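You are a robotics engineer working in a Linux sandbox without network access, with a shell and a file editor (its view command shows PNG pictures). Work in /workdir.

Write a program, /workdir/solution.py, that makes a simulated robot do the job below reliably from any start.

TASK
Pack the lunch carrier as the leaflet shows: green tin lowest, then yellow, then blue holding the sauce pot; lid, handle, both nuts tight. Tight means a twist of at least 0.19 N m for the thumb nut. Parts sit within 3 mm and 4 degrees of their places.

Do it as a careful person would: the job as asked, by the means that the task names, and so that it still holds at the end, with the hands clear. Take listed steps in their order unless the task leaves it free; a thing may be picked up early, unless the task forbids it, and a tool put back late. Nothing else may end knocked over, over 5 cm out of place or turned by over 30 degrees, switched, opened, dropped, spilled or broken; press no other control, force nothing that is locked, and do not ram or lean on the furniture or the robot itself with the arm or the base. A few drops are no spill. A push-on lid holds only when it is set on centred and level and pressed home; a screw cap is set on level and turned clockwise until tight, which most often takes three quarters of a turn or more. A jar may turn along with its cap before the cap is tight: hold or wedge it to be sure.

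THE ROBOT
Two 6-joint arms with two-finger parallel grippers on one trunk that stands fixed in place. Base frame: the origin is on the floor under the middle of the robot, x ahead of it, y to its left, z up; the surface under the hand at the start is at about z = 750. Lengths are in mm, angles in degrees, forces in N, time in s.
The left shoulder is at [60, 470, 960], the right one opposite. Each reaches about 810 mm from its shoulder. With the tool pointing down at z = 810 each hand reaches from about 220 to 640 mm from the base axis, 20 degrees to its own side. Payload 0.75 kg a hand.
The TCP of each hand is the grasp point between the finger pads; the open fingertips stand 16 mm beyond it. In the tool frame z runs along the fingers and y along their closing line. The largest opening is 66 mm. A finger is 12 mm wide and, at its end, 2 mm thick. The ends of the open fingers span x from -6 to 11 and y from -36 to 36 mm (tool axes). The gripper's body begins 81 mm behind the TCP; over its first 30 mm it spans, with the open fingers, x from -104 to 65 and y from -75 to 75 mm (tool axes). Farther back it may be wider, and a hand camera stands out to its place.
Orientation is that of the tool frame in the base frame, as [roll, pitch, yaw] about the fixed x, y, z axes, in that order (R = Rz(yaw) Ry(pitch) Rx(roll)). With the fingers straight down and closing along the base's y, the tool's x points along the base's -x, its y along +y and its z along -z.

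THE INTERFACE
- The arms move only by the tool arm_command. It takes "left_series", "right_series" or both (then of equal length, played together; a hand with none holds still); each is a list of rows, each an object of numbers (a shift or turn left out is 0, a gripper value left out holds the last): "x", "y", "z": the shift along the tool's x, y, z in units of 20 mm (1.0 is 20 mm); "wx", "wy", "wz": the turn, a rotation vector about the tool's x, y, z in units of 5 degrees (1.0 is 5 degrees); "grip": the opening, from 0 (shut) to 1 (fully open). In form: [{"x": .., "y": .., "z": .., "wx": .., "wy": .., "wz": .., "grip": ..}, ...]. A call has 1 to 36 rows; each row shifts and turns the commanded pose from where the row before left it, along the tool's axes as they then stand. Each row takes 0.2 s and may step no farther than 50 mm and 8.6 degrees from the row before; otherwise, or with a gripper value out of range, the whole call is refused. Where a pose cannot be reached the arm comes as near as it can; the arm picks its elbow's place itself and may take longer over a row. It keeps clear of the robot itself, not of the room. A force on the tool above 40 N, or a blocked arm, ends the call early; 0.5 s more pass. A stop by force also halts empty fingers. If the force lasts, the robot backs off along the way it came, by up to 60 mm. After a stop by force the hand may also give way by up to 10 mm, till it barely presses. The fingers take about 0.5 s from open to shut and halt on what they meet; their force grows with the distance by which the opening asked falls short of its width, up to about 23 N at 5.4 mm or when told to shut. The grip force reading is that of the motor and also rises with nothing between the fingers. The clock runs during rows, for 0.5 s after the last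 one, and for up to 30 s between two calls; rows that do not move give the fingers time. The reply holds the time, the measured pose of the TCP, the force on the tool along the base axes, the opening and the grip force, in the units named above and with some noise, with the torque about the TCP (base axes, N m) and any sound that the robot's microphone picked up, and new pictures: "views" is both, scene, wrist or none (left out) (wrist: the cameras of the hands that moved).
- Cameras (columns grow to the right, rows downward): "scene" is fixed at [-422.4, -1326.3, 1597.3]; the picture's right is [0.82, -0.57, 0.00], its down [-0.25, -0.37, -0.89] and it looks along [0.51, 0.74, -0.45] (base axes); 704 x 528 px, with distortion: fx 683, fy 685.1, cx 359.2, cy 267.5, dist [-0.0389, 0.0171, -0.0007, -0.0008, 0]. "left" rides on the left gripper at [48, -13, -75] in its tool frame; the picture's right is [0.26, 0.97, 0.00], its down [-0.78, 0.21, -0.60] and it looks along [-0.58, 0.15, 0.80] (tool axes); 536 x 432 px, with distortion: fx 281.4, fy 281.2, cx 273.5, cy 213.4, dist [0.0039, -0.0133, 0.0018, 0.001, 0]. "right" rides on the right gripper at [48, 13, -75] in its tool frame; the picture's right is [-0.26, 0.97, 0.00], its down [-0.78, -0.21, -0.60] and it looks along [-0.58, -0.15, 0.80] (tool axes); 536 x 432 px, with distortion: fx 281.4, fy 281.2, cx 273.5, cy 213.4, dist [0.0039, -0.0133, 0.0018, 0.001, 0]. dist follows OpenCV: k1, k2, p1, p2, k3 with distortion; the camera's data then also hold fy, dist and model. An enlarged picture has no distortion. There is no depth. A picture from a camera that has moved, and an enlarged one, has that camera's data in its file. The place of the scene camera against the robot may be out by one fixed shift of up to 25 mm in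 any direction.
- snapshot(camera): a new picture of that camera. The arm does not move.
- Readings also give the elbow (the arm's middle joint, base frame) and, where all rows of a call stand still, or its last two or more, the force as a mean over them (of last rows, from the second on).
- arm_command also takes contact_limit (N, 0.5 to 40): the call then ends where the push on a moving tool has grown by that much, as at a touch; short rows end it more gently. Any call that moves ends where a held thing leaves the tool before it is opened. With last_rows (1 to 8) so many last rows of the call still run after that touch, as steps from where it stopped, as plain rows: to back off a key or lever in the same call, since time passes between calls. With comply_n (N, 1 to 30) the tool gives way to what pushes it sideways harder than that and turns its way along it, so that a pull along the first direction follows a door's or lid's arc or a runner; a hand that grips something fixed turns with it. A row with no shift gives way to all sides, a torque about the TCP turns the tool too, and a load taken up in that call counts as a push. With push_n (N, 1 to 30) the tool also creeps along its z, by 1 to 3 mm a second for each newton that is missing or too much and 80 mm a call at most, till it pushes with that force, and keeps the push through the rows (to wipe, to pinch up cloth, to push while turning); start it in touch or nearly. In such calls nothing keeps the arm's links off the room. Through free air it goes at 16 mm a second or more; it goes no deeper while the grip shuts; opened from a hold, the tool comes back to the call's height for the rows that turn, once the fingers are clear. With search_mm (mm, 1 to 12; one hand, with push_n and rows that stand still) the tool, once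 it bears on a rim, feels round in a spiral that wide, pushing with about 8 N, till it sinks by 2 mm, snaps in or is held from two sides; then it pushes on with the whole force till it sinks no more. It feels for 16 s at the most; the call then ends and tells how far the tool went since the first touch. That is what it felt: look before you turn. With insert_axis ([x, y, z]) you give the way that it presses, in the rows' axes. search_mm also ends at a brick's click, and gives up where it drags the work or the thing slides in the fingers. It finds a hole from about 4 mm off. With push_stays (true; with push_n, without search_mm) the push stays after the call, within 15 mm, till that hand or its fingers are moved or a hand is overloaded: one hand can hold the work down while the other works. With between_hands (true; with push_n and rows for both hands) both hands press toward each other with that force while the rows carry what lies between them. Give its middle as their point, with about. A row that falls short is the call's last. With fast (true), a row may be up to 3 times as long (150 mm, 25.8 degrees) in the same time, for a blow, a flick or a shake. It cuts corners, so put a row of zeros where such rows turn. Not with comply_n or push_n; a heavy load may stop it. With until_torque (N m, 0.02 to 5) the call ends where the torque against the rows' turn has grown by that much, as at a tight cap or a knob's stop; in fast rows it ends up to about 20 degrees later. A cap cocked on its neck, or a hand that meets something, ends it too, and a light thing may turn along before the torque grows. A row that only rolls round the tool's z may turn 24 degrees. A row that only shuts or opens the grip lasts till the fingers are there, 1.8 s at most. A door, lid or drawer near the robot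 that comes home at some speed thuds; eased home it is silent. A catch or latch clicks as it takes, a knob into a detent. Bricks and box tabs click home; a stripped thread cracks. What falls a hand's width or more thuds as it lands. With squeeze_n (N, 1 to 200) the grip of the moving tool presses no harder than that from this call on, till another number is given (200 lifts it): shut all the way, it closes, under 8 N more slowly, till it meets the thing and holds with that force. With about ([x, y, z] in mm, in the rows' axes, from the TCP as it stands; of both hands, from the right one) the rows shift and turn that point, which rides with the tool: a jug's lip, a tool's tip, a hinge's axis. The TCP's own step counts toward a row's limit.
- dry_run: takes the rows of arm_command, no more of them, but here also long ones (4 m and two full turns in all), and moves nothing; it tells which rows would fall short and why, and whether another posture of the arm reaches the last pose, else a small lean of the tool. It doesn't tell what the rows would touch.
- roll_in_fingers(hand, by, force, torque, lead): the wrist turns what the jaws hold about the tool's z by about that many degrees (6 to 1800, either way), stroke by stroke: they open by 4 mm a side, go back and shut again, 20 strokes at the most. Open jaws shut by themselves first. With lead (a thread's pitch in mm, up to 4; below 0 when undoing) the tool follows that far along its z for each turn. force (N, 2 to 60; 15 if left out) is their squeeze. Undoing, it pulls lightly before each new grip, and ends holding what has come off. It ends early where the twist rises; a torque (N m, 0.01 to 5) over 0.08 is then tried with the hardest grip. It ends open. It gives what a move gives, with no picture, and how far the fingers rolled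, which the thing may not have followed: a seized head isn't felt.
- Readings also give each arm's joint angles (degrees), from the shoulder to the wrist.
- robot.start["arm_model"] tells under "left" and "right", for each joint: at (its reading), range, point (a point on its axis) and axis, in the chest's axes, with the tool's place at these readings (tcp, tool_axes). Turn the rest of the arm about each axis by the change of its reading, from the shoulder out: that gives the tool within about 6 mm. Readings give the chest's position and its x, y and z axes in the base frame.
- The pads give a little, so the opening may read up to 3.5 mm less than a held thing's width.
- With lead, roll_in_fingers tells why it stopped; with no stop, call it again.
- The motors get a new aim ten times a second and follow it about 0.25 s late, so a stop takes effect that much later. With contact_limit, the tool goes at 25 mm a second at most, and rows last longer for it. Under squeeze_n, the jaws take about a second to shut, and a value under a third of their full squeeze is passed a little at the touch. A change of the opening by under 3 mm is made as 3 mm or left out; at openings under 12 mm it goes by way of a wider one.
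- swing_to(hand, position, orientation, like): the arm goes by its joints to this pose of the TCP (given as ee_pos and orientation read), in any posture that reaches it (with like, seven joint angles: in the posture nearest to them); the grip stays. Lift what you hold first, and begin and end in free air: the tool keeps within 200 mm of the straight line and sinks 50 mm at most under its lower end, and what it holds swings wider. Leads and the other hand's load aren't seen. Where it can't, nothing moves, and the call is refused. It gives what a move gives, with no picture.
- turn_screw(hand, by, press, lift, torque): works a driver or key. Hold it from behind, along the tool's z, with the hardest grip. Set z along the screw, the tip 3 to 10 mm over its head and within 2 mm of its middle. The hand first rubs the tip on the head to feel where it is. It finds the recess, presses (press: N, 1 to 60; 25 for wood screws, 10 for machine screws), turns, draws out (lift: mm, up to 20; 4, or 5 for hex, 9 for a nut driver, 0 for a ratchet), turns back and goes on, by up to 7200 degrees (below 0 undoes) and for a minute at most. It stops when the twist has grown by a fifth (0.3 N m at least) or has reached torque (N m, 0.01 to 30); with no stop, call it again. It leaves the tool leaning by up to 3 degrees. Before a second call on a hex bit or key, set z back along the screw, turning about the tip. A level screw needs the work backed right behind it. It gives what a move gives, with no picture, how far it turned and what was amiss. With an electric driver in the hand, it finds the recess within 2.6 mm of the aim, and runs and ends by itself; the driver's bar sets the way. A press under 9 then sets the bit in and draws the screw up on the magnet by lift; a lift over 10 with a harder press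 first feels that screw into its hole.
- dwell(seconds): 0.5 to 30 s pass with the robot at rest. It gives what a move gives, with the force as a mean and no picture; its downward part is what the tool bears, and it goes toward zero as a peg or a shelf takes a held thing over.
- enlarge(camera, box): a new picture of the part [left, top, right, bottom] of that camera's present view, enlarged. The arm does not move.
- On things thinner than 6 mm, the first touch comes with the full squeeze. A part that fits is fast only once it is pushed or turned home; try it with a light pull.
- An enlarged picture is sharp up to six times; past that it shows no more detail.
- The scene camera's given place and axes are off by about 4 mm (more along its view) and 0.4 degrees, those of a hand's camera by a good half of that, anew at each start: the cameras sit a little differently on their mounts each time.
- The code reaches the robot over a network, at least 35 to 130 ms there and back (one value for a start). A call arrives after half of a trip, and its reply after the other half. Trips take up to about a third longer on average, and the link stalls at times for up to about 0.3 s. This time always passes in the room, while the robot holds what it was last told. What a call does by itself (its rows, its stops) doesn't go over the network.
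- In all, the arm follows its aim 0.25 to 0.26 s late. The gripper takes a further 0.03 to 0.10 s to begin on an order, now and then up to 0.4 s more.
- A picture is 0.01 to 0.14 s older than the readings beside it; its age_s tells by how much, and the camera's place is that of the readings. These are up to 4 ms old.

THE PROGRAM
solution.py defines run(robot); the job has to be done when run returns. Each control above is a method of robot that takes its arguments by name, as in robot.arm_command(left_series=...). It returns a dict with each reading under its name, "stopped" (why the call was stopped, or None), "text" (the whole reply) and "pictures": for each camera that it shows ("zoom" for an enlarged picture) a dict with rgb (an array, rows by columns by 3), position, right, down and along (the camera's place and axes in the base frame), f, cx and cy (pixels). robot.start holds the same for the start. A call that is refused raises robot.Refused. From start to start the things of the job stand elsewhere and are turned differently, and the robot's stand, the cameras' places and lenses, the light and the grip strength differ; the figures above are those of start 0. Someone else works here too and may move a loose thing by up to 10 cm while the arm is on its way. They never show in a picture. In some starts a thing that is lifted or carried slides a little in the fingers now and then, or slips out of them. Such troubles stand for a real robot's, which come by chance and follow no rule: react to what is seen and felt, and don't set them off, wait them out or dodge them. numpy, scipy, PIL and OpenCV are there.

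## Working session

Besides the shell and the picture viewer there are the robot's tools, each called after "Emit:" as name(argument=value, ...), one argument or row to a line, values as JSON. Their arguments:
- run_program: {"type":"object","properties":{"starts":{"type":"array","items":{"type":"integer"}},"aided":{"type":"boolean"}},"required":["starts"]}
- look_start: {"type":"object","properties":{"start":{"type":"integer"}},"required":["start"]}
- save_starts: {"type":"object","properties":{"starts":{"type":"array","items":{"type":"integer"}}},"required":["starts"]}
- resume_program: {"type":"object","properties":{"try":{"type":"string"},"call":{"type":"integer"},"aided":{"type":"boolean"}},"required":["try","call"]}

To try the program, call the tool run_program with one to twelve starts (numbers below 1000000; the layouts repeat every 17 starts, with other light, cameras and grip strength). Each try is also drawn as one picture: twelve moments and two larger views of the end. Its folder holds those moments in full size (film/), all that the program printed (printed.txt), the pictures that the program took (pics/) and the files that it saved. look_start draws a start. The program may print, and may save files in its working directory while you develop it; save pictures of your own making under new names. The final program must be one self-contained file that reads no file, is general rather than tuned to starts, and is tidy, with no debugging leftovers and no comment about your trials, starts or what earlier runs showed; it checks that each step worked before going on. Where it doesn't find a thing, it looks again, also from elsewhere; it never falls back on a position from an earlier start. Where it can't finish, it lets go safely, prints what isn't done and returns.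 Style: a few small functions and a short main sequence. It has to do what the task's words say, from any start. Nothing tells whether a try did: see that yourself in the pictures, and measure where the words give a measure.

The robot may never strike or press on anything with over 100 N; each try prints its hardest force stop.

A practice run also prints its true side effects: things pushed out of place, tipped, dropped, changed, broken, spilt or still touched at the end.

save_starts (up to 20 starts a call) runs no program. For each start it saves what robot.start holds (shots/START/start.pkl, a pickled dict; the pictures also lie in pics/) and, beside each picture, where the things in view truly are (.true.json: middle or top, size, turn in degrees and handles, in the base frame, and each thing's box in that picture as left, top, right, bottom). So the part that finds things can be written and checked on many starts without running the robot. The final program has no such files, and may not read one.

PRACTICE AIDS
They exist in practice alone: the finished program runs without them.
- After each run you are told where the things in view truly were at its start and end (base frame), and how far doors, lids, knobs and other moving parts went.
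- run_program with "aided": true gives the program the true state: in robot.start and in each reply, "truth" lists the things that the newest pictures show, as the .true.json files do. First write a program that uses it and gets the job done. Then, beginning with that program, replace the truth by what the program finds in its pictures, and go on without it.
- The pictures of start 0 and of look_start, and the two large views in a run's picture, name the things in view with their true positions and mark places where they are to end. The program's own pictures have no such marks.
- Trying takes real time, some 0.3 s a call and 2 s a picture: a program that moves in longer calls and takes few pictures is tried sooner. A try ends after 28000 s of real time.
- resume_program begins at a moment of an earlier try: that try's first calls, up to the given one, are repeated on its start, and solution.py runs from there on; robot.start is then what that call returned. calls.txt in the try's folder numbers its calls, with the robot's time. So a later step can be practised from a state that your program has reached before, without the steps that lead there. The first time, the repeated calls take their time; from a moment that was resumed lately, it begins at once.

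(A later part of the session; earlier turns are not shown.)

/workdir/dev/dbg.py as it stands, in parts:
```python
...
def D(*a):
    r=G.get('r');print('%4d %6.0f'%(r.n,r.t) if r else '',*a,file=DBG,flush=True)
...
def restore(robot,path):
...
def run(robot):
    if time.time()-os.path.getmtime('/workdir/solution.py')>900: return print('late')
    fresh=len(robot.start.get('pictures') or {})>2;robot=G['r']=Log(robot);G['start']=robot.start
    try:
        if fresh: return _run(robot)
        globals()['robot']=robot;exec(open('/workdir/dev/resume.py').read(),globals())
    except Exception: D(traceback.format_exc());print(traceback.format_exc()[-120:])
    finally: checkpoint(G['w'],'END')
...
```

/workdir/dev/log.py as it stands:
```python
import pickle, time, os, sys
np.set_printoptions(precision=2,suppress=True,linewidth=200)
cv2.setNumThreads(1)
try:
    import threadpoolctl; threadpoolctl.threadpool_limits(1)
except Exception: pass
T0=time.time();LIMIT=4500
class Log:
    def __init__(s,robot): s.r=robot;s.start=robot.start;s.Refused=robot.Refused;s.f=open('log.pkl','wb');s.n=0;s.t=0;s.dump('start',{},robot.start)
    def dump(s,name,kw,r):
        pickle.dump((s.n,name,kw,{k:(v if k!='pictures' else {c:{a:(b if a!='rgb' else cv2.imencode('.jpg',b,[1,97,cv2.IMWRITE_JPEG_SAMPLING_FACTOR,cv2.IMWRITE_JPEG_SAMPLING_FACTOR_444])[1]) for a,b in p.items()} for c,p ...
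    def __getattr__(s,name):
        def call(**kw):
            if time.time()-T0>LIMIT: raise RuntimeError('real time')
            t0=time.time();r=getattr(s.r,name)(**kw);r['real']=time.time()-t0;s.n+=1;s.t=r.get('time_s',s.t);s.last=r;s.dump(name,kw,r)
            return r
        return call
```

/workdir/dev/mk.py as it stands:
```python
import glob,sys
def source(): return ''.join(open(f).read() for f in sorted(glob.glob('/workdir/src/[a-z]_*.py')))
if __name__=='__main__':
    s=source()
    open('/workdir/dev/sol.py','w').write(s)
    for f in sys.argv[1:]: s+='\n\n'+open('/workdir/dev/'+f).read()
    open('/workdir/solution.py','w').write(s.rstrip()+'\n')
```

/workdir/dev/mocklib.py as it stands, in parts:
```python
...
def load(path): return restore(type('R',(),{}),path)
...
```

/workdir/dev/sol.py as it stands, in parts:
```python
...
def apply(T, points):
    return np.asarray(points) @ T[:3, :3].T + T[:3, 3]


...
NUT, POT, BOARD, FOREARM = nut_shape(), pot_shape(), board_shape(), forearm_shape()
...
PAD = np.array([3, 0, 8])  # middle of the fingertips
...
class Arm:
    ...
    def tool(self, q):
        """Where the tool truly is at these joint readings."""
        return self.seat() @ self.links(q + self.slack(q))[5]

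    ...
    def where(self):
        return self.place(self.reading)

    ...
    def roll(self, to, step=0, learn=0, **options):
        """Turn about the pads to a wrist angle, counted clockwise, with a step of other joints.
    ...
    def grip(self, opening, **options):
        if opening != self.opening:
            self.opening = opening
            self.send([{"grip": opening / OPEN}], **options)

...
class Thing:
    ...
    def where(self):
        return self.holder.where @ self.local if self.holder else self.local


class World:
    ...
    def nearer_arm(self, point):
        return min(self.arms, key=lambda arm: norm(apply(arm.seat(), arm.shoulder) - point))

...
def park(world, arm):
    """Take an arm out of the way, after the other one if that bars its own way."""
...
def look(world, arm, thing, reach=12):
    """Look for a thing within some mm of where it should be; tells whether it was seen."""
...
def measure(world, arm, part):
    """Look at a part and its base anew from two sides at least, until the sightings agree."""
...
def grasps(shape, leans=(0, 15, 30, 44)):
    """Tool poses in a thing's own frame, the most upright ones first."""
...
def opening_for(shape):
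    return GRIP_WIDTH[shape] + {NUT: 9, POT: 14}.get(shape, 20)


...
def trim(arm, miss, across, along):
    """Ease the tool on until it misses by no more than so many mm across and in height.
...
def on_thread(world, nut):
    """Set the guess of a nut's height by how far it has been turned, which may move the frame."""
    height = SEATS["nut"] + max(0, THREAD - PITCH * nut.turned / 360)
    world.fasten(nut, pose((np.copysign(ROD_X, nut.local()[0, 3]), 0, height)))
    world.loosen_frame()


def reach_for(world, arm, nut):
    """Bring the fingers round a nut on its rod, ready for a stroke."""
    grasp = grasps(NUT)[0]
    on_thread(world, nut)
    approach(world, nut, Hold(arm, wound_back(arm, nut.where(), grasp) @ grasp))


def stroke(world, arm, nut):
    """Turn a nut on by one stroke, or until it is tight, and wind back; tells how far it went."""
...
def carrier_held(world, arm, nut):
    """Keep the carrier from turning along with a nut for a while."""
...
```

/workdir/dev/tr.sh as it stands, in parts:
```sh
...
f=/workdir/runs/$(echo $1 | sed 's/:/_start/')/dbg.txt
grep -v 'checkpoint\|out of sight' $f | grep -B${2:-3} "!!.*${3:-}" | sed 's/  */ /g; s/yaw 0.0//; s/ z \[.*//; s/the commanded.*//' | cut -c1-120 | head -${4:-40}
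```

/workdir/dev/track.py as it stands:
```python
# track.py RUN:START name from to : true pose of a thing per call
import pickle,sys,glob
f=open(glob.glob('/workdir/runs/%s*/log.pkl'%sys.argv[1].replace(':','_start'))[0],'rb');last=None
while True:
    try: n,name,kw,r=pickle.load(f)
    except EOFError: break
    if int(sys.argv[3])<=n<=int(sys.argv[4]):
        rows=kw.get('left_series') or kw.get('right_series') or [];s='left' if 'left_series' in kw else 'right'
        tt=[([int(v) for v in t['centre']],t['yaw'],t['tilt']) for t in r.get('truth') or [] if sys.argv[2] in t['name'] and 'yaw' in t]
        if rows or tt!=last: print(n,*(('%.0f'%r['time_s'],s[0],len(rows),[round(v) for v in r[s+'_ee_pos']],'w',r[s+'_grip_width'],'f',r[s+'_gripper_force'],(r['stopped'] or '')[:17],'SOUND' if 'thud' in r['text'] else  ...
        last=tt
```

```bash
cd /workdir; grep -n 'SITE\|checkpoint\|PICK' runs/039_start97/dbg.txt | cut -c1-150 | sed 's/  */ /g'; python dev/track.py 039:97 frame 0 1000 | head -60
```

```text
62: 106 248 == checkpoint choose_site cpu 50 unknowns 228
68: 112 262 == checkpoint RECOVER lost the yellow tin cpu 52 unknowns 240
72: 116 268 == checkpoint choose_site cpu 54 unknowns 252
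82: 131 299 SITE [430. 116. 758. 0. 0. 75.]
87: 137 315 PICK handle left lean 0 [-3. -0. 44.] -> [406. 276. 758. 0. 0. 90.]
97: 164 362 PICK nut right lean 30 [-1. -1. 19.] -> [430. 52. 758. 0. 0. 0.]
107: 192 418 PICK nut left lean 0 [-0. 3. 19.] -> [462. 340. 758. 0. 0. 30.]
118: 216 460 PICK nut left lean 0 [ 2. 2. 19.] -> [502. 372. 758. 0. 0. 30.]
124: 232 488 == checkpoint fit_part green tin cpu 83 unknowns 444
128: 237 495 PICK frame left lean 15 [ 66. 5. 132.] -> [430. 116. 758. 0. 0. 75.]
134: 255 530 == checkpoint fit_part green tin cpu 87 unknowns 480
138: 260 536 PICK frame left lean 0 [ 67. -3. 133.] -> [430. 116. 758. 0. 0. 75.]
144: 276 561 == checkpoint fit_part green tin cpu 90 unknowns 516
145: 276 561 PICK green tin left lean 0 [ 3. -51. 43.] -> [ 422. 119. 764. -0. 0. -106.]
149: 287 584 == checkpoint slide_on green tin cpu 92 unknowns 528
169: 321 654 == checkpoint fit_part yellow tin cpu 102 unknowns 588
172: 330 678 PICK yellow tin right lean 0 [-34. -38. 43.] -> [438. -28. 758. 0. 0. 75.]
178: 349 710 == checkpoint fit_part yellow tin cpu 109 unknowns 630
179: 349 710 PICK yellow tin left lean 15 [-37. 35. 44.] -> [423. 118. 802. -0. 0. 68.]
183: 363 742 == checkpoint slide_on yellow tin cpu 111 unknowns 642
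207: 397 808 == checkpoint fit_part blue tin cpu 124 unknowns 702
208: 397 808 PICK blue tin left lean 0 [-38. 34. 43.] -> [425. 117. 841. -0. 0. 69.]
212: 411 842 == checkpoint slide_on blue tin cpu 127 unknowns 714
236: 445 915 == checkpoint fit_part sauce pot cpu 141 unknowns 774
237: 445 915 PICK sauce pot left lean 0 [ 2. 2. 28.] -> [426. 116. 853. 0. 0. -50.]
241: 461 953 == checkpoint slide_on sauce pot cpu 145 unknowns 786
261: 486 995 == checkpoint fit_part lid cpu 154 unknowns 840
262: 486 995 PICK lid right lean 30 [-67. 0. 23.] -> [426. 116. 879. -0. 0. 69.]
266: 500 1026 == checkpoint slide_on lid cpu 155 unknowns 852
290: 541 1094 == checkpoint fit_part handle cpu 171 unknowns 912
291: 541 1094 PICK handle left lean 0 [ 3. 0. 44.] -> [426. 116. 899. 0. 0. 70.]
295: 555 1125 == checkpoint slide_on handle cpu 172 unknowns 924
319: 591 1190 == checkpoint fit_part nut cpu 188 unknowns 990
320: 591 1190 PICK nut left lean 0 [-1. -3. 19.] -> [402. 51. 907. -0. 0. 10.]
324: 607 1233 == checkpoint start_nut nut cpu 190 unknowns 1002
343: 637 1281 == checkpoint run_down nut cpu 201 unknowns 1044
367: 687 1422 == checkpoint fit_part nut cpu 209 unknowns 1158
368: 687 1422 PICK nut left lean 0 [-1. -3. 19.] -> [445. 176. 907. -0. 0. 12.]
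372: 700 1457 == checkpoint start_nut nut cpu 211 unknowns 1170
391: 723 1500 == checkpoint run_down nut cpu 224 unknowns 1212
415: 775 1646 == checkpoint tighten nut cpu 234 unknowns 1326
436: 823 1771 == checkpoint RECOVER the left arm stopped: stopped in row 20 (left hand): the held thing left the tool; the commanded pose is now the
437: 826 1778 == checkpoint tighten nut cpu 246 unknowns 1416
443: 835 1800 == checkpoint RECOVER no way to hold the carrier cpu 252 unknowns 1434
445: 840 1815 == checkpoint tighten nut cpu 254 unknowns 1440
451: 849 1838 == checkpoint RECOVER no way to hold the carrier cpu 260 unknowns 1458
453: 853 1850 == checkpoint tighten nut cpu 262 unknowns 1464
459: 862 1874 == checkpoint RECOVER no way to hold the carrier cpu 267 unknowns 1482
461: 866 1888 == checkpoint tighten nut cpu 269 unknowns 1488
467: 874 1908 == checkpoint RECOVER no way to hold the carrier cpu 275 unknowns 1506
469: 878 1922 == checkpoint tighten nut cpu 277 unknowns 1512
475: 886 1942 == checkpoint RECOVER no way to hold the carrier cpu 284 unknowns 1530
477: 890 1955 == checkpoint tighten nut cpu 285 unknowns 1536
483: 899 1979 == checkpoint RECOVER None cpu 291 unknowns 1554
485: 906 2002 == checkpoint END cpu 293 unknowns 1560
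0 [([530, 100, 839], -90.0, 0)]
1 2 l 8 [412, 440, 1085] w 66.0 f 0.0   
3 8 r 21 [410, -443, 1082] w 66.0 f 0.0   
5 14 l 25 [364, 431, 1018] w 66.0 f 0.1   
13 27 l 36 [430, 215, 1046] w 66.0 f 0.1   
14 28 l 2 [430, 215, 1046] w 66.0 f 0.0   
20 36 l 17 [410, 439, 1089] w 66.0 f 0.2   
22 45 r 35 [429, -463, 1055] w 66.0 f 0.1   
28 54 r 24 [458, -73, 1080] w 66.0 f 0.1   
33 61 r 24 [413, -438, 1092] w 66.0 f 0.0   
35 71 l 15 [454, 218, 1024] w 66.0 f 0.2   
44 81 l 14 [409, 437, 1086] w 66.0 f 0.1   
46 88 r 23 [468, -132, 1027] w 66.0 f 0.1   
52 96 r 22 [412, -437, 1084] w 66.0 f 0.0   
54 100 l 11 [397, 299, 1053] w 66.0 f 0.1   
60 106 l 10 [414, 440, 1088] w 66.0 f 0.1   
62 114 r 31 [453, -362, 1054] w 66.0 f 0.1   
66 122 r 30 [412, -439, 1084] w 66.0 f 0.0   
68 127 l 16 [464, 532, 1032] w 66.0 f 0.2   
71 136 l 36 [430, 469, 920] w 66.0 f 0.0   
72 139 l 11 [433, 404, 922] w 66.0 f 0.2   
74 148 l 36 [467, 261, 919] w 66.0 f 0.1   
75 151 l 13 [480, 212, 937] w 66.0 f 0.1   
77 158 l 32 [417, 188, 990] w 66.0 f 0.0   
80 167 l 35 [373, 153, 909] w 66.0 f 0.1   
83 176 l 36 [415, 519, 963] w 66.0 f 0.0   
84 182 l 23 [370, 628, 914] w 66.0 f 0.0   
86 190 l 36 [409, 442, 1068] w 66.0 f 0.0   
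87 191 l 4 [410, 438, 1082] w 66.0 f 0.2   
89 200 r 36 [462, -254, 1005] w 66.0 f 0.0   
90 204 r 17 [321, -101, 916] w 66.0 f 0.2   
93 210 r 22 [587, -179, 894] w 66.0 f 0.1   
95 219 r 36 [355, -8, 898] w 66.0 f 0.0   
96 226 r 33 [414, -30, 969] w 66.0 f 0.0   
99 235 r 36 [584, -137, 881] w 66.0 f 0.1   
100 237 r 4 [584, -138, 852] w 66.0 f 0.0   
102 242 r 20 [549, -190, 901] w 66.0 f 0.0   
105 248 r 22 [411, -438, 1094] w 66.0 f 0.1   
107 258 r 23 [363, -100, 1037] w 66.0 f 0.1   
111 262 r 7 [373, -89, 1016] w 66.0 f 0.1   
113 268 r 23 [410, -148, 1086] w 66.0 f 0.0   
117 273 r 14 [371, -4, 1014] w 66.0 f 0.1   
121 282 r 36 [464, -330, 1064] w 66.0 f 0.1   
122 287 r 20 [417, -440, 1091] w 66.0 f 0.0   
124 294 l 24 [586, 276, 994] w 66.0 f 0.0   
129 299 l 16 [481, 650, 1017] w 66.0 f 0.0   
132 309 l 23 [414, 196, 1062] w 66.0 f 0.0   
136 315 l 19 [366, 274, 1021] w 66.0 f 0.0   
138 316 l 1 [366, 274, 1021] w 31.0 f 0.1   
140 320 l 12 [390, 84, 861] w 31.0 f 0.0   
142 323 l 7 [388, 82, 830] w 31.0 f 0.1   
143 324 l 6 [387, 82, 808] w 31.0 f 0.0   
144 326 l 1 [387, 82, 808] w 10.7 f 21.4   
145 327 l 6 [387, 83, 825] w 10.7 f 22.1   
146 329 l 6 [387, 83, 858] w 10.7 f 21.5   
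148 333 l 11 [407, 269, 858] w 10.7 f 22.5   
149 335 l 7 [407, 270, 821] w 10.7 f 22.3   
150 337 l 7 [408, 269, 807] w 10.7 f 22.2   
151 339 l 1 [408, 269, 807] w 31.7 f 0.1   
152 341 l 8 [407, 269, 850] w 31.7 f 0.0   Traceback (most recent call last):
  File "/workdir/dev/track.py", line 10, in <module>
    if rows or tt!=last: print(n,*(('%.0f'%r['time_s'],s[0],len(rows),[round(v) for v in r[s+'_ee_pos']],'w',r[s+'_grip_width'],'f',r[s+'_gripper_force'],(r['stopped'] or '')[:17],'SOUND' if 'thud' in r['text'] else '') if rows else ()),tt if tt!=last else '')
                         ~~~~~^^^^^^^^^^^^^^^^^^^^^^^^^^^^^^^^^^^^^^^^^^^^^^^^^^^^^^^^^^^^^^^^^^^^^^^^^^^^^^^^^^^^^^^^^^^^^^^^^^^^^^^^^^^^^^^^^^^^^^^^^^^^^^^^^^^^^^^^^^^^^^^^^^^^^^^^^^^^^^^^^^^^^^^^^^^^^^^^^^^^^^^^^^^^^^^^^^^^^^^^^^^^^^^^^^^^^^^^^^^^^^^^^^^^^^
BrokenPipeError: [Errno 32] Broken pipe
```

```bash
cd /workdir; grep -h 'REFUSED' runs/039_*/dbg.txt | wc -l;  grep 'REFUSED' runs/039_*/dbg.txt | sed 's/runs.039_start//; s/.dbg.txt//; s/  */ /g; s/ z \[.*//' | cut -c1-170 | head -50; grep 'realign' runs/039_*/dbg.txt | sed 's/runs.039_start//; s/.dbg.txt//; s/  */ /g' | wc -l;  grep 'realign' runs/039_*/dbg.txt | sed 's/runs.039_start//; s/.dbg.txt//; s/  */ /g' | awk '$2>10' | head -40
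```

```text
5
86: 486 959 REFUSED [-0.4 0.1 7.2 -0.3 2.3 0.1] frame l 0.59/147 n 1 flat [429.8 -5.9 758. ] err [ 6.8 0.1 -0. ] yaw -0.2 tilt 0.0/0
91: 191 420 REFUSED [0.4 3.8 1. 0.1 0. 2.1] frame r 0.59/337 n 1 flat [ 469.1 -187.8 758. ] err [-3.9 -8.8 -0. ] yaw -3.1 tilt 0.0/0
91: 193 423 REFUSED [0.4 3.6 0.7 0.1 0.1 2.2] frame r 0.59/337 n 1 flat [ 469.1 -187.8 758. ] err [-3.9 -8.8 -0. ] yaw -3.1 tilt 0.0/0
91: 726 1516 REFUSED [-2.3 -0.5 3.2 -0.4 1.8 -0.1] frame l 0.74/137 n 3 flat [ 470.8 -182.2 758. ] err [-8.2 -9.2 -0. ] yaw -1.3 tilt 0.0/0
94: 504 997 REFUSED [-0.3 -0.6 -4.3 0.3 0.9 3.2] lid l 0.63/79 n 1 [374.2 -15.7 878.7] err [-0.8 -0.6 -0.3] yaw 0.0 tilt 0.1/0
21
100: 565 1190 realign r 1 [-3. -1. -3.9] [ 0.2 -0.5 1.2 -0.5 -0.5 0.1]
100: 775 1685 realign l 1 [ 0. 0.1 -7. ] [-0. -0. 1.2 0.4 -1.1 -0.1]
100: 809 1770 realign r 1 [-2. 0.9 -3.4] [ 1. -0. 0.6 -1.6 0. 2.4]
88: 508 1139 realign r 1 [-0.6 -0.9 -5. ] [-0. -0.1 1.1 0.1 -0.4 0.1]
89: 827 1831 realign l 1 [-0.9 -0.6 -6.7] [ 0.1 0.3 0.6 -0. -0.4 0. ]
90: 757 1670 realign l 1 [ 0.9 -0.1 -7.8] [ 0.1 1.4 -0.6 -0.4 0.3 -0.1]
91: 810 1693 realign r 1 [ 4.1 -0.8 -11.9] [-0. 1.5 -0.5 -0.4 0.1 0.4]
91: 850 1772 realign r 1 [-0.7 -0.3 -5.7] [ 0. -0.1 1.2 0. -0.8 -0.3]
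91: 987 2144 realign r 1 [-1.9 0.6 -4.2] [ 0.7 0.1 0.6 -1. 0. 2.3]
92: 623 1288 realign r 1 [ 1.4 -1.7 -5.9] [-0.3 -1. 2.9 0.3 -1.9 -0.6]
92: 800 1704 realign l 1 [ -1. 1.1 -12.4] [-0. 1.5 -0. -0.3 0.2 0. ]
92: 839 1794 realign r 1 [-4.9 2. -5.1] [ 1.1 -0.5 1.3 -1.3 -0.2 2.2]
93: 806 1676 realign r 1 [-2.6 2.4 -4.2] [ 1.4 -0. 0.7 -1.8 0. 1.9]
93: 846 1769 realign l 1 [-2.7 -0.7 -4.3] [ 0.2 -0.2 0.9 -0.2 -0.2 0.6]
93: 848 1776 realign r 1 [-3.4 0.4 -3.9] [ 0.8 -0.1 0.7 -1.3 0.3 2.2]
94: 739 1578 realign l 1 [ -0.6 -0.3 -10.3] [-0.1 1.2 -0.4 -1.1 -0.2 0.7]
96: 850 1812 realign l 1 [ 0.8 1.3 -4.9] [-0.4 0.3 0.3 0.6 -0.5 -1.1]
96: 889 1901 realign r 1 [-2.1 0.2 -6.1] [ 0.8 0. 1. -1.4 -0.4 2. ]
98: 728 1479 realign l 1 [-1.4 0.1 -5.3] [ 0. -0.1 1. -0. -0.5 0. ]
98: 826 1706 realign r 1 [-1.8 0.3 -3.5] [ 0.8 0.1 0.5 -1.3 0.1 2. ]
```

```bash
cd /workdir; sed -n '128,145p;343,445p' runs/039_start97/dbg.txt | grep -v checkpoint | sed 's/  */ /g; s/yaw 0.0//; s/ z \[.*//; s/the commanded.*//' | cut -c1-110
```

```text
 237 495 PICK frame left lean 15 [ 66. 5. 132.] -> [430. 116. 758. 0. 0. 75.]
 242 508 saw frame l 0.76/202 n 9 flat [530.2 99.3 758. ] err [ 0.2 -0.6 0. ] yaw -0.3 tilt 0.0/0
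 245 513 trimmed in 1 [-0.4 0.2 0.2] w 26.0
 248 518 held 5.8
 252 525 let go 5.5
 255 530 saw frame l 0.72/202 n 1 flat [436.8 114.9 758. ] err [-0.2 -0.1 0. ] yaw 0.4 tilt 0.0/0
 258 536 saw frame l 0.79/333 n 2 flat [436.7 115. 758. ] err [-0.3 -0. 0. ] yaw 0.4 tilt 0.0/0
 259 536 saw handle l 0.84/243 n 5 flat [408.7 275.2 758. ] err [-0.3 0.2 -0.3] yaw -0.2 tilt 0.1/0
 260 536 saw green tin l 0.71/298 n 10 flat [523.4 277.9 757.9] err [ 0.4 -0.1 0.2] yaw -0.6 tilt 0.0/0
 260 536 PICK frame left lean 0 [ 67. -3. 133.] -> [430. 116. 758. 0. 0. 75.]
 264 543 saw frame l 0.77/292 n 3 flat [436.6 115.2 758.1] err [-0.3 0.2 0.1] yaw 0.4 tilt 0.0/0
 266 547 trimmed in 0 [0.2 0.2 1.3] w 25.4
 269 552 held 5.6
 273 558 let go 5.5
 276 561 saw frame l 0.55/283 n 1 flat [421.6 119.1 758. ] err [ 0.6 -0.9 0. ] yaw 4.9 tilt 0.0/0
 276 561 PICK green tin left lean 0 [ 3. -51. 43.] -> [ 422. 119. 764. -0. 0. -106.]
 643 1299 saw nut l 0.85/102 n 1 [403.7 50.1 912.3] err [0.7 0.1 0.3]  tilt 0.1/0
 647 1307 trimmed in 2 [0.6 0.2 1.3] w 35.4
 650 1317 roll l q6 155 [402.7 45.7 926.4] w 24.6 F [1.4, -2.0, 2.7] Mz 0.07
 653 1327 roll l q6 -155 [402.7 44.9 928.6] w 34.6 F [-0.8, 1.8, -1.8] Mz -0.04
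 654 1327 saw nut l 0.75/102 n 1 [404.4 49. 911.4] err [ 0.4 -0. 0.4]  tilt 0.1/0
 656 1331 trimmed in 2 [ 0.1 -0.4 -0.5] w 34.6
 659 1341 roll l q6 155 [401.9 45.4 923.6] w 25.0 F [-0.7, 1.1, 2.7] Mz 0.04
 662 1351 roll l q6 -155 [403.4 45.3 925.6] w 35.0 F [4.2, -5.4, 1.3] Mz 0.0
 663 1351 saw nut l 0.79/102 n 1 [403.3 48.6 910.5] err [ 0.3 0.6 -0.5]  tilt 0.1/0
 664 1354 trimmed in 1 [-0.2 0.4 -0.3] w 35.0
 667 1364 roll l q6 155 [401.5 45. 921.8] w 24.5 F [3.4, -4.9, 7.8] Mz 0.02
 670 1374 roll l q6 -155 [401.4 44.6 923.1] w 34.6 F [3.0, -3.7, 0.2] Mz -0.01
 671 1374 saw nut l 0.75/102 n 1 [402.9 48.4 909.7] err [-0.1 0.4 -0.3]  tilt 0.0/0
 671 1374 trimmed in 0 [ 0.1 -0.3 0.1] w 34.6
 674 1386 roll l q6 155 [401. 44.6 921.5] w 24.5 F [-0.6, 0.4, 1.5] Mz 0.03
 677 1396 roll l q6 -155 [401.5 45.1 921.8] w 34.6 F [1.0, -1.4, -1.4] Mz 0.02
 678 1396 saw nut l 0.77/102 n 1 [402.8 48.1 908.8] err [-0.2 0.1 -0.2]  tilt 0.0/0
 678 1396 trimmed in 0 [ 0.3 0.5 -0.3] w 34.6
 681 1407 roll l q6 155 [400.6 44.2 921.1] w 24.8 F [-3.9, 2.8, 0.1] Mz 0.05
 684 1418 roll l q6 -155 [401.9 44.8 921.7] w 34.8 F [2.4, -3.4, 0.6] Mz -0.01
 685 1418 saw nut l 0.75/102 n 1 [402.9 47.4 908. ] err [-0.1 0.4 -0. ]  tilt 0.1/0
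 685 1418 trimmed in 0 [0.7 1. 0.4] w 34.8
 687 1422 saw lid l 0.66/60 n 2 [424.5 112. 878.7] err [ 0.5 -1. -0.3] yaw 0.2 tilt 0.1/0
 687 1422 PICK nut left lean 0 [-1. -3. 19.] -> [445. 176. 907. -0. 0. 12.]
 691 1435 saw nut l 1.00/102 n 2 flat [503.8 371.5 758. ] err [ 0.8 0.5 -0. ]  tilt 0.0/0
 694 1441 trimmed in 1 [-0.8 -0.3 -0.7] w 34.8
 697 1446 held 25.0
 702 1458 saw nut l 0.96/52 n 1 [444.6 176.1 941.3] err [ 0.5 0.9 -1.7]  tilt 1.3/1
 703 1458 saw lid l 0.90/51 n 1 [424.4 112.3 878.7] err [ 0.4 -0.7 -0.3] yaw 0.3 tilt 0.1/0
 705 1466 saw lid r 0.79/104 n 2 [424.2 112.2 878.7] err [ 0.2 -0.8 -0.3] yaw 0.2 tilt 0.1/0
 706 1466 saw frame r 0.72/119 n 2 flat [423.3 111.4 758. ] err [ 0.3 -0.6 0. ] yaw -0.0 tilt 0.0/0
 707 1466 saw nut r 0.55/116 n 2 [445.3 175.3 941.2] err [ 0.2 0.3 -0.8]  tilt 1.0/1
 709 1474 saw lid r 0.88/74 n 3 [424.1 112.2 878.8] err [ 0.1 -0.8 -0.2] yaw 0.3 tilt 0.1/0
 710 1474 saw frame r 0.74/120 n 3 flat [423.2 111.4 758. ] err [ 0.2 -0.5 -0. ] yaw -0.0 tilt 0.0/0
 711 1474 saw nut r 0.60/39 n 3 [444.9 174.9 940.8] err [-0.1 -0.1 -0.2]  tilt 0.6/1
 714 1480 trimmed in 2 [-0.4 0.3 -0.4 0.3 -2.2] w 24.4
 715 1480 saw nut r 0.69/37 n 3 [444. 176. 924.1] err [0. 0.1 0.1]  tilt 1.0/1
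 716 1483 trimmed in 1 [-0. -0.1 -0. -0.1 -2.2] w 24.4
 717 1483 saw nut r 0.68/36 n 3 [444.3 175.9 923.8] err [ 0.3 0. -0.2]  tilt 1.2/1
 717 1483 trimmed in 0 [-0.1 -0.1 -0.1 -0.1 -2.1] w 24.4
 717 1483 off_seat nut [ 0.4 16.9 1.2]
 720 1495 roll l q6 155 [444.2 174.7 924.1] w 24.4 F [-3.0, 1.2, 4.3] Mz 0.03
 721 1495 saw nut l 1.00/45 n 4 [446.2 177.1 911.9] err [ 1.2 0.1 -0.1]  tilt 0.4/0
 721 1495 off_seat nut [2.3 5. 0.4]
 721 1495 let go 24.4
 729 1520 saw nut l 0.70/102 n 1 [446. 176.9 912.3] err [ 1. -0.1 0.3]  tilt 0.0/0
 732 1526 trimmed in 1 [-0.5 0.1 0.9] w 35.4
 735 1536 roll l q6 155 [445.7 174.4 924.4] w 24.5 F [-2.5, 2.6, 2.9] Mz 0.01
 738 1547 roll l q6 -155 [444.8 174.5 923. ] w 34.6 F [0.3, 0.0, -1.7] Mz -0.03
 739 1547 saw nut l 0.77/102 n 1 [446.7 176.8 911.4] err [ 0.7 -0.2 0.4]  tilt 0.0/0
 739 1547 trimmed in 0 [-1. 0.6 -1.1] w 34.6
 742 1558 roll l q6 155 [446.6 174.3 922.2] w 25.0 F [-1.7, 0.9, -1.0] Mz 0.04
 745 1568 roll l q6 -155 [444.8 173.2 923.7] w 34.9 F [-1.8, 1.3, -0.9] Mz -0.08
 746 1568 saw nut l 0.81/102 n 1 [447.7 176.5 910.5] err [ 0.7 -0.5 -0.5]  tilt 0.0/0
 748 1572 trimmed in 2 [1.3 0.1 0.7] w 34.9
 751 1582 roll l q6 155 [448.7 174.1 922.9] w 24.8 F [4.2, -3.2, 5.2] Mz 0.05
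 754 1593 roll l q6 -155 [446.6 173.2 923.5] w 34.8 F [0.9, -0.6, -0.6] Mz -0.04
 755 1593 saw nut l 0.77/102 n 1 [449. 176.6 909.6] err [-0. -0.4 -0.4]  tilt 0.0/0
 757 1597 trimmed in 2 [-0.1 0.2 1.5] w 34.8
 760 1607 roll l q6 155 [449.1 174. 922.2] w 24.4 F [2.8, -2.3, 9.9] Mz 0.07
 763 1618 roll l q6 -155 [447.1 175.5 921.9] w 35.4 F [-3.8, 2.6, -1.4] Mz -0.02
 764 1618 saw nut l 0.75/102 n 1 [449.5 176.8 908.8] err [ 0.5 -0.2 -0.2]  tilt 0.0/0
 765 1620 trimmed in 1 [-0.8 -0.2 0.9] w 35.4
 768 1630 roll l q6 155 [451.5 172.6 921.2] w 24.6 F [-0.7, 0.2, 4.2] Mz 0.07
 771 1640 roll l q6 -155 [450.2 172.7 921. ] w 34.6 F [3.3, -2.6, 0.9] Mz -0.02
 772 1640 saw nut l 0.84/102 n 1 [452.5 175. 907.9] err [ 0.5 0. -0.1]  tilt 0.1/0
 773 1643 trimmed in 1 [-1.3 0.6 0.3] w 34.6
 775 1646 saw lid l 0.79/50 n 2 [428.6 112.3 878.8] err [ 0.6 -0.7 -0.2] yaw -0.3 tilt 0.1/0
 779 1660 saw lid r 0.84/96 n 1 [428.3 112.4 878.8] err [ 0.3 -0.6 -0.2] yaw -0.3 tilt 0.1/0
 780 1660 saw frame r 0.67/117 n 1 flat [427.2 111.4 758. ] err [ 0.2 -0.6 0. ] yaw -0.6 tilt 0.0/0
 783 1672 saw lid r 0.71/83 n 2 [428.5 112.1 878.8] err [ 0.5 -0.9 -0.2] yaw -0.4 tilt 0.1/0
 784 1672 saw frame r 0.69/112 n 2 flat [427.5 111.4 758. ] err [ 0.5 -0.6 -0. ] yaw -0.6 tilt 0.0/0
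 789 1685 trimmed in 0 [ 0.1 -1.2 0.4] w 41.8
 793 1693 saw nut l 0.74/102 n 1 [452.6 175.1 908. ] err [ 0.6 0.1 -0. ]  tilt 0.0/0
 796 1700 trimmed in 1 [-0.3 -0.9 0.3] w 34.6
 799 1710 roll l q6 155 [454.1 172.6 919.5] w 25.0 F [1.5, -0.4, 2.9] Mz 0.05
 802 1720 roll l q6 -155 [451.6 172.7 919.7] w 35.0 F [0.3, -0.2, 0.0] Mz -0.01
 803 1720 saw nut l 0.80/102 n 1 [454. 175.3 907.1] err [-0. 0.3 0.1]  tilt 0.1/0
 804 1723 trimmed in 1 [1.3 0.9 0.1] w 35.0
 806 1734 roll l q6 107 [454.9 172.4 919.2] w 24.7 F [2.7, -1.3, 2.6] Mz -0.18
 808 1744 roll l q6 -157 [458.1 170. 924.7] w 35.5 F [5.0, -4.8, -1.0] Mz -0.03
 809 1744 saw nut l 0.78/102 n 1 [456.3 174.8 906.9] err [ 0.3 -0.2 0.9]  tilt 0.1/0
 812 1748 trimmed in 3 [-0.4 0.1 0.2] w 35.5
 814 1753 roll l q6 -109 [455.5 173.2 919.2] w 24.6 F [1.5, -1.3, 3.2] Mz -0.13
 816 1756 roll l q6 -154 [453.9 174.3 917.9] w 34.6 F [1.8, -2.1, 0.2] Mz -0.01
 817 1756 saw nut l 0.82/102 n 1 [456. 174.8 906.9] err [-0. -0.2 0.9]  tilt 0.0/0
 819 1760 trimmed in 2 [-0. -0.5 -0.9] w 34.6
 821 1767 !! send the left arm stopped: stopped in row 20 (left hand): the held thing left the tool; 
 831 1792 saw lid r 0.80/100 n 1 [441.4 109.2 878.8] err [ 0.4 0.2 -0.2] yaw -0.4 tilt 0.1/1
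 832 1792 saw frame r 0.72/102 n 1 flat [440.5 109. 758. ] err [-0.5 1. -0. ] yaw 0.4 tilt 0.0/0
 834 1800 saw lid r 0.73/70 n 2 [441.5 109.3 878.8] err [ 0.5 0.3 -0.2] yaw -0.2 tilt 0.0/1
 835 1800 saw frame r 0.64/107 n 2 flat [440.5 108.6 758. ] err [-0.5 0.6 0. ] yaw 0.6 tilt 0.0/0
 835 1800 !! tighten no way to hold the carrier
 840 1815 saw lid l 0.76/88 n 3 [441.3 109.2 878.8] err [ 0.3 0.2 -0.2] yaw -0.2 tilt 0.0/1
```

```bash
cd /workdir; ls runs/039_start97 | grep -v cp_; cat dev/nutx.py | head -30; cat > dev/tight.py <<'E'
# torque strokes of a run
import pickle,glob,numpy as np,sys
for pat in sys.argv[1:]:
  for d in sorted(glob.glob('/workdir/runs/'+pat.replace(':','_start'))):
    f=open(d+'/log.pkl','rb');prev=None;on=0;print(d[-11:])
    while True:
        try: n,name,kw,r=pickle.load(f)
        except EOFError: break
        if 'until_torque' in kw:
            s='left' if 'left_series' in kw else 'right';o='right' if s=='left' else 'left'
            if r[o+'_gripper_force']>10:
                on=3;print(n,s[0],'turn %.0f'%abs(r[s+'_joint angles'][6]-prev[s+'_joint angles'][6]),'M',prev[s+'_torque'][2],r[s+'_torque'][2],'F',r[s+'_contact_force'],'w',r[s+'_grip_width'],r[s+'_gripper_force'],'other',np.subtract(r[o+'_ee_pos'],prev[o+'_ee_pos']).round(1),r[o+'_grip_width'],str(r['stopped'])[11:17],str(r['stopped'])[30:70]);p=r[s+'_ee_pos']
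        elif name=='enlarge' and prev and max(prev['left_gripper_force'],prev['right_gripper_force'])>10 and min(prev['left_grip_width'],prev['right_grip_width'])<23 and n>600:
            T=r.get('truth') or []
            print('    ',n,[(t['name'][-5:],t['centre'],t['yaw'],t['tilt']) for t in T if 'nut' in t['name'] or 'frame' in t['name']])
        if 'left_ee_pos' in r: prev=r
E
python dev/tight.py 039:97 039:86 039:100
```

```text
calls.txt
dbg.txt
film
film.png
fits
log.pkl
mov.txt
pics
printed.txt
sights.pkl
solution.py
def st(tag,a,part,pic=True):
    r=robot.last
    msg=(tag,'q6 %.1f lag %.1f'%(a.q[5]*a.sign,(a.goal-a.q)[5]*a.sign),a.reading[:3,3],'w',a.width,'F',r.get(a.side+'_contact_force'),'M',r.get(a.side+'_torque'))
    if pic:
        v=snap(w,a.other,part,part.where(),20)
        tt=[(t['name'][-3:],t['centre'],t['yaw'],t['tilt']) for t in robot.last['truth'] if ('nut' in t['name'] and norm(np.subtract(t['centre'],a.reading[:3,3]))<60) or 'frame' in t['name']]+[(t['centre'][2],t['tilt']) for t in robot.last['truth'] if 'lid' in t['name']]
        cv2.imwrite('fits/%04d.jpg'%robot.n,v.rgb[...,::-1])
        msg+=(str(tt).replace('.0','').replace("'",''),)
    D(*msg)
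039_start97
     793 [('frame', [427.0, 112.0, 839.0], -111.0, 0), ('b nut', [403.0, 49.0, 915.0], 99.0, 0), ('b nut', [452.0, 175.0, 915.0], 148.0, 0)]
798 l turn 285 M 0.02 0.06 F [2.7, -1.4, 6.5] w 25.0 22.0 other [ 0.2  0.1 -0.3] 21.8  
799 l turn 24 M 0.06 0.05 F [1.5, -0.4, 2.9] w 25.0 21.5 other [-0.1  0.1  0. ] 21.8  
     803 [('frame', [428.0, 112.0, 839.0], -112.0, 0), ('b nut', [403.0, 49.0, 915.0], 98.0, 0), ('b nut', [454.0, 175.0, 914.0], -160.0, 0)]
806 l turn 262 M 0.0 -0.18 F [2.7, -1.3, 2.6] w 24.7 21.7 other [0.1 0.1 0.1] 21.8 row 35  the torque grew by the amount asked; th
     809 [('frame', [429.0, 112.0, 839.0], -113.0, 0), ('b nut', [402.0, 50.0, 915.0], 97.0, 0), ('b nut', [456.0, 175.0, 913.0], -38.0, 0)]
814 l turn 47 M 0.0 -0.13 F [1.5, -1.3, 3.2] w 24.6 21.9 other [ 0.1 -0.1  0. ] 21.8 row 7  the torque grew by the amount asked; the
     817 [('frame', [429.0, 112.0, 839.0], -113.0, 0), ('b nut', [403.0, 50.0, 915.0], 97.0, 0), ('b nut', [456.0, 175.0, 913.0], -59.0, 0)]
821 l turn 151 M -0.02 0.03 F [3.1, -1.4, 4.5] w 0.0 17.0 other [ 4.  -2.2  0.4] 22.7 row 20  the held thing left the tool; the comma
039_start86
     724 [('frame', [435.0, -3.0, 839.0], -92.0, 0), ('b nut', [432.0, -71.0, 915.0], -18.0, 0), ('b nut', [437.0, 65.0, 915.0], -173.0, 0)]
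735 l turn 287 M -0.01 0.06 F [-4.9, 5.2, -0.4] w 24.3 32.2 other [ 0.6  0.2 -0.1] 21.8  
736 l turn 24 M 0.06 0.05 F [-10.0, 9.5, -1.0] w 24.3 31.6 other [-0.1  0.1  0. ] 21.8  
     740 [('frame', [436.0, -2.0, 839.0], -93.0, 0), ('b nut', [433.0, -70.0, 915.0], -19.0, 0), ('b nut', [440.0, 66.0, 914.0], -126.0, 0)]
744 l turn 214 M 0.0 -0.27 F [1.8, -1.9, 1.2] w 24.3 31.4 other [-0.3  0.4  0. ] 21.8 row 29  the torque grew by the amount asked; th
     747 [('frame', [436.0, -1.0, 839.0], -93.0, 0), ('b nut', [433.0, -69.0, 915.0], -18.0, 0), ('b nut', [439.0, 67.0, 914.0], 28.0, 0)]
754 l turn 28 M -0.01 -0.13 F [-1.7, 1.9, 1.9] w 24.3 31.5 other [0. 0. 0.] 21.8 row 5  the torque grew by the amount asked; the
     757 [('frame', [436.0, -1.0, 839.0], -93.0, 0), ('b nut', [433.0, -69.0, 915.0], -19.0, 0), ('b nut', [440.0, 67.0, 913.0], 7.0, 0)]
     784 [('frame', [436.0, -2.0, 839.0], -93.0, 0), ('b nut', [433.0, -70.0, 915.0], -19.0, 0), ('b nut', [440.0, 66.0, 913.0], 8.0, 0)]
789 r turn 286 M -0.01 0.12 F [0.0, -2.4, 4.1] w 24.3 31.7 other [ 0.4 -0.3  0.1] 21.8  
790 r turn 24 M 0.12 0.11 F [-0.9, -1.5, 5.6] w 24.3 32.6 other [ 0.1  0.1 -0.1] 21.8  
     794 [('frame', [438.0, -2.0, 839.0], -93.0, 0), ('b nut', [434.0, -70.0, 914.0], 29.0, 0), ('b nut', [441.0, 66.0, 913.0], 7.0, 0)]
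797 r turn 50 M -0.01 -0.16 F [-0.6, -0.4, 1.0] w 24.3 32.1 other [ 0.2  0.1 -0.1] 21.8 row 7   the torque grew by the amount asked; th
     800 [('frame', [438.0, -2.0, 839.0], -93.0, 0), ('b nut', [434.0, -70.0, 914.0], -10.0, 0), ('b nut', [441.0, 65.0, 913.0], 7.0, 0)]
805 r turn 20 M 0.04 -0.1 F [3.0, 1.9, 1.0] w 24.3 31.7 other [0. 0. 0.] 21.8 row 4   the torque grew by the amount asked; th
     808 [('frame', [438.0, -3.0, 839.0], -93.0, 0), ('b nut', [434.0, -71.0, 914.0], -10.0, 0), ('b nut', [441.0, 65.0, 913.0], 7.0, 0)]
39_start100
     689 [('frame', [423.0, -9.0, 839.0], -86.0, 0), ('b nut', [418.0, 59.0, 916.0], 1.0, 0), ('b nut', [428.0, -77.0, 915.0], 30.0, 0)]
695 l turn 286 M 0.01 0.08 F [0.3, -0.3, 4.6] w 24.5 31.7 other [ 0.4  0.3 -0.1] 22.0  
696 l turn 24 M 0.08 0.07 F [2.1, -1.3, 4.1] w 24.5 32.4 other [0.1 0.  0. ] 22.0  
     700 [('frame', [424.0, -8.0, 839.0], -86.0, 0), ('b nut', [419.0, 60.0, 915.0], 51.0, 0), ('b nut', [429.0, -76.0, 915.0], 30.0, 0)]
705 l turn 286 M -0.05 0.06 F [-0.1, -1.6, 7.1] w 24.5 32.2 other [0.1 0.2 0. ] 22.0  
706 l turn 24 M 0.06 0.04 F [3.4, -5.8, 9.0] w 24.5 31.8 other [-0.2 -0.1  0.2] 22.0  
     710 [('frame', [424.0, -8.0, 839.0], -86.0, 0), ('b nut', [419.0, 60.0, 914.0], 107.0, 0), ('b nut', [429.0, -76.0, 915.0], 30.0, 0)]
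712 l turn 221 M -0.08 -0.11 F [-1.5, 1.2, 0.6] w 24.5 32.3 other [0.  0.3 0.1] 21.6 row 29  the torque grew by the amount asked; th
     715 [('frame', [424.0, -7.0, 839.0], -86.0, 0), ('b nut', [419.0, 60.0, 914.0], -98.0, 0), ('b nut', [429.0, -75.0, 915.0], 29.0, 0)]
718 l turn 62 M -0.03 -0.05 F [0.6, 0.0, 0.6] w 24.5 32.2 other [-0.5  0.7  0. ] 21.6 row 9  the torque grew by the amount asked; the
     721 [('frame', [424.0, -7.0, 839.0], -86.0, 0), ('b nut', [419.0, 61.0, 913.0], -146.0, 0), ('b nut', [429.0, -75.0, 915.0], 29.0, 0)]
724 l turn 47 M -0.01 -0.16 F [-1.8, 2.2, -0.4] w 24.5 32.1 other [0.  0.1 0.1] 21.6 row 8  the torque grew by the amount asked; the
     727 [('frame', [425.0, -7.0, 839.0], -87.0, 0), ('b nut', [421.0, 61.0, 913.0], -164.0, 0), ('b nut', [429.0, -75.0, 915.0], 29.0, 0)]
     749 [('frame', [426.0, -6.0, 839.0], -86.0, 0), ('b nut', [421.0, 61.0, 913.0], -165.0, 0), ('b nut', [431.0, -74.0, 915.0], 28.0, 0)]
753 l turn 24 M 0.0 -0.09 F [-1.9, 1.6, 0.4] w 24.5 32.0 other [-0.2  0.2  0. ] 22.0 row 4  the torque grew by the amount asked; the
     756 [('frame', [427.0, -6.0, 839.0], -86.0, 0), ('b nut', [422.0, 62.0, 913.0], -170.0, 0), ('b nut', [431.0, -74.0, 915.0], 28.0, 0)]
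     784 [('frame', [427.0, -6.0, 839.0], -87.0, 0), ('b nut', [423.0, 62.0, 913.0], -172.0, 0), ('b nut', [431.0, -74.0, 915.0], 26.0, 0)]
789 r turn 284 M 0.0 0.19 F [1.2, 0.1, 3.0] w 24.5 31.2 other [ 0.6 -0.1 -0.2] 21.6  
790 r turn 24 M 0.19 0.18 F [-5.2, -6.8, -0.3] w 24.5 31.8 other [ 0.  -0.2  0.1] 21.6  
     794 [('frame', [428.0, -7.0, 839.0], -87.0, 0), ('b nut', [424.0, 61.0, 913.0], -174.0, 0), ('b nut', [431.0, -75.0, 914.0], 91.0, 0)]
799 r turn 22 M 0.0 -0.06 F [0.5, 1.9, 0.8] w 24.5 31.7 other [0. 0. 0.] 21.6 row 4   the torque grew by the amount asked; th
     802 [('frame', [428.0, -8.0, 839.0], -87.0, 0), ('b nut', [424.0, 60.0, 913.0], -174.0, 0), ('b nut', [431.0, -75.0, 914.0], 80.0, 0)]
```

```bash
cd /workdir; cat > dev/resume.py <<'E'
w=restore(robot,'/workdir/runs/039_start97/cp_775.pkl')
nut=w.parts[7];arm=w.nearer_arm(nut.where()[:3,3])
def st(tag,pic=True):
    r=robot.last;M=-np.dot(r[arm.side+'_torque'],arm.reading[:3,2]);msg=[tag,'q6 %.1f aim %.1f M %.3f'%(arm.q[5]*arm.sign,arm.goal[5]*arm.sign,M),'w',arm.width,'F',r[arm.side+'_contact_force']]
    if pic:
        robot.enlarge(camera=arm.side,box=[0,0,536,432])
        msg+=[(t['yaw']) for t in robot.last['truth'] if ('nut' in t['name'] and norm(np.subtract(t['centre'],arm.reading[:3,3]))<60) or 'frame' in t['name']]
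    D(*msg);return M
park(w,arm);measure(w,arm.other,w.parts[4])
with carrier_held(w,arm.other,nut):
    reach_for(w,arm,nut);stroke(w,arm,nut)
    arm.grip(0);st('shut');arm.roll(-10);st('pre')
    arm.grip(opening_for(NUT));arm.roll(-155,learn=.5);on_thread(w,nut);look(w,arm,nut)
    trim(arm, lambda q: apply(arm.tool(q) - nut.where() @ grasps(NUT)[0], PAD), 1, 1.5)
    arm.grip(0);st('shut');a=-155;M=0
    while a<150 and M<.28:
        a+=10;arm.roll(a);M=st('fwd')
    arm.grip(opening_for(NUT));st('open');arm.grip(0);st('shut')
    for i in range(10):
        a-=2;arm.roll(a);st('back')
    arm.grip(opening_for(NUT));st('open');arm.grip(0);st('shut')
    for i in range(22):
        a+=3;arm.roll(a);st('fwd')
E
python dev/mk.py log.py dbg.py; sed -n '770,780p' runs/039_start97/calls.txt | cut -c1-80
```

```text
770 1639.1 s arm_command
771 1640.5 s arm_command
772 1640.5 s enlarge
773 1643.3 s arm_command
774 1646.1 s arm_command
775 1646.2 s enlarge
776 1653.5 s arm_command
777 1654.3 s swing_to
778 1660.2 s arm_command
779 1660.3 s enlarge
780 1661.5 s enlarge
```

Emit:
resume_program(
  try="039_start97",
  call=775,
  aided=true,
)

```text
start 97: the program ran to its end; ended at 1646 s after 0 calls; force stops 0; side effects: none; picture: runs/040_start97/film.png
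truly, at the start (base frame, mm): carrier frame middle [530.0, 100.0, 839.0], turned -90.0 degrees; green food tin middle [523.0, 278.0, 779.0], turned 5.0 degrees; yellow food tin middle [450.0, -85.0, 779.0], turned -90.0 degrees; blue food tin middle [461.0, 514.0, 779.0], turned -8.0 degrees; red sauce pot middle [437.0, 404.0, 769.0], turned 118.0 degrees; carrier lid middle [593.0, -222.0, 768.0], turned 72.0 degrees; carrier handle middle [388.0, 90.0, 781.0], turned -90.0 degrees; thumb nut middle [565.0, -35.0, 765.0], turned -90.0 degrees; thumb nut middle [439.0, 137.0, 765.0], turned -34.0 degrees; long bamboo board middle [495.0, 100.0, 754.0], turned -90.0 degrees; rice crumb middle [657.0, -32.0, 753.0], turned 120.0 degrees; rice crumb middle [662.0, -76.0, 753.0], turned -90.0 degrees; rice crumb middle [690.0, -52.0, 753.0], turned -20.0 degrees; lunch leaflet middle [713.0, 115.0, 874.0], turned -90.0 degrees; rice crumb middle [722.0, -64.0, 753.0], turned -170.0 degrees
truly, at the end (base frame, mm): carrier frame middle [427.0, 112.0, 839.0], turned -111.0 degrees; green food tin middle [428.0, 111.0, 786.0], turned -111.0 degrees; yellow food tin middle [428.0, 112.0, 824.0], turned -111.0 degrees; blue food tin middle [428.0, 111.0, 862.0], turned -111.0 degrees; red sauce pot middle [429.0, 110.0, 865.0], turned 66.0 degrees; carrier lid middle [428.0, 113.0, 889.0], turned 69.0 degrees; carrier handle middle [428.0, 111.0, 922.0], turned -111.0 degrees; thumb nut middle [403.0, 48.0, 915.0], turned 99.0 degrees; thumb nut middle [452.0, 175.0, 915.0], turned 148.0 degrees; long bamboo board middle [496.0, 99.0, 754.0], turned -90.0 degrees; lunch leaflet middle [713.0, 115.0, 874.0], turned -90.0 degrees; rice crumb middle [657.0, -32.0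, 753.0], turned 120.0 degrees; rice crumb middle [662.0, -76.0, 753.0], turned -90.0 degrees; rice crumb middle [690.0, -52.0, 753.0], turned -20.0 degrees; rice crumb middle [650.0, -98.0, 753.0], turned 50.0 degrees; rice crumb middle [722.0, -64.0, 753.0], turned -170.0 degrees
late
```

```bash
cd /workdir; sed -i 's/>900: return print/>3600: return print/' dev/dbg.py; python dev/mk.py log.py dbg.py
```

```text
(no output)
```

Emit:
resume_program(
  try="039_start97",
  call=775,
  aided=true,
)

```text
start 97: the program ran to its end; ended at 1796 s after 137 calls; force stops 0; side effects: lc nut is still touched; picture: runs/041_start97/film.png
truly, at the start (base frame, mm): carrier frame middle [530.0, 100.0, 839.0], turned -90.0 degrees; green food tin middle [523.0, 278.0, 779.0], turned 5.0 degrees; yellow food tin middle [450.0, -85.0, 779.0], turned -90.0 degrees; blue food tin middle [461.0, 514.0, 779.0], turned -8.0 degrees; red sauce pot middle [437.0, 404.0, 769.0], turned 118.0 degrees; carrier lid middle [593.0, -222.0, 768.0], turned 72.0 degrees; carrier handle middle [388.0, 90.0, 781.0], turned -90.0 degrees; thumb nut middle [565.0, -35.0, 765.0], turned -90.0 degrees; thumb nut middle [439.0, 137.0, 765.0], turned -34.0 degrees; long bamboo board middle [495.0, 100.0, 754.0], turned -90.0 degrees; rice crumb middle [657.0, -32.0, 753.0], turned 120.0 degrees; rice crumb middle [662.0, -76.0, 753.0], turned -90.0 degrees; rice crumb middle [690.0, -52.0, 753.0], turned -20.0 degrees; lunch leaflet middle [713.0, 115.0, 874.0], turned -90.0 degrees; rice crumb middle [722.0, -64.0, 753.0], turned -170.0 degrees
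truly, at the end (base frame, mm): carrier frame middle [426.0, 115.0, 839.0], turned -115.0 degrees; green food tin middle [426.0, 114.0, 787.0], turned -115.0 degrees; yellow food tin middle [427.0, 115.0, 825.0], turned -115.0 degrees; blue food tin middle [426.0, 116.0, 863.0], turned -114.0 degrees; carrier lid middle [425.0, 116.0, 889.0], turned 65.0 degrees; carrier handle middle [425.0, 115.0, 922.0], turned -115.0 degrees; thumb nut middle [397.0, 53.0, 915.0], turned 95.0 degrees; thumb nut middle [454.0, 176.0, 914.0], turned -78.0 degrees; long bamboo board middle [496.0, 100.0, 754.0], turned -90.0 degrees; lunch leaflet middle [713.0, 115.0, 874.0], turned -90.0 degrees; rice crumb middle [657.0, -32.0, 753.0], turned 120.0 degrees; rice crumb middle [650.0, -98.0, 753.0], turned 50.0 degrees; rice crumb middle [662.0, -76.0, 753.0], turned -90.0 degrees; rice crumb middle [690.0, -52.0, 753.0], turned -20.0 degrees; rice crumb middle [722.0, -64.0, 753.0], turned -170.0 degrees; dish rag middle [769.0, 414.0, 753.0], its own corners [[670.0, 520.0, 754.0], [752.0, 272.0, 754.0], [862.0, 309.0, 755.0], [784.0, 554.0, 753.0]], 99% lying open
```

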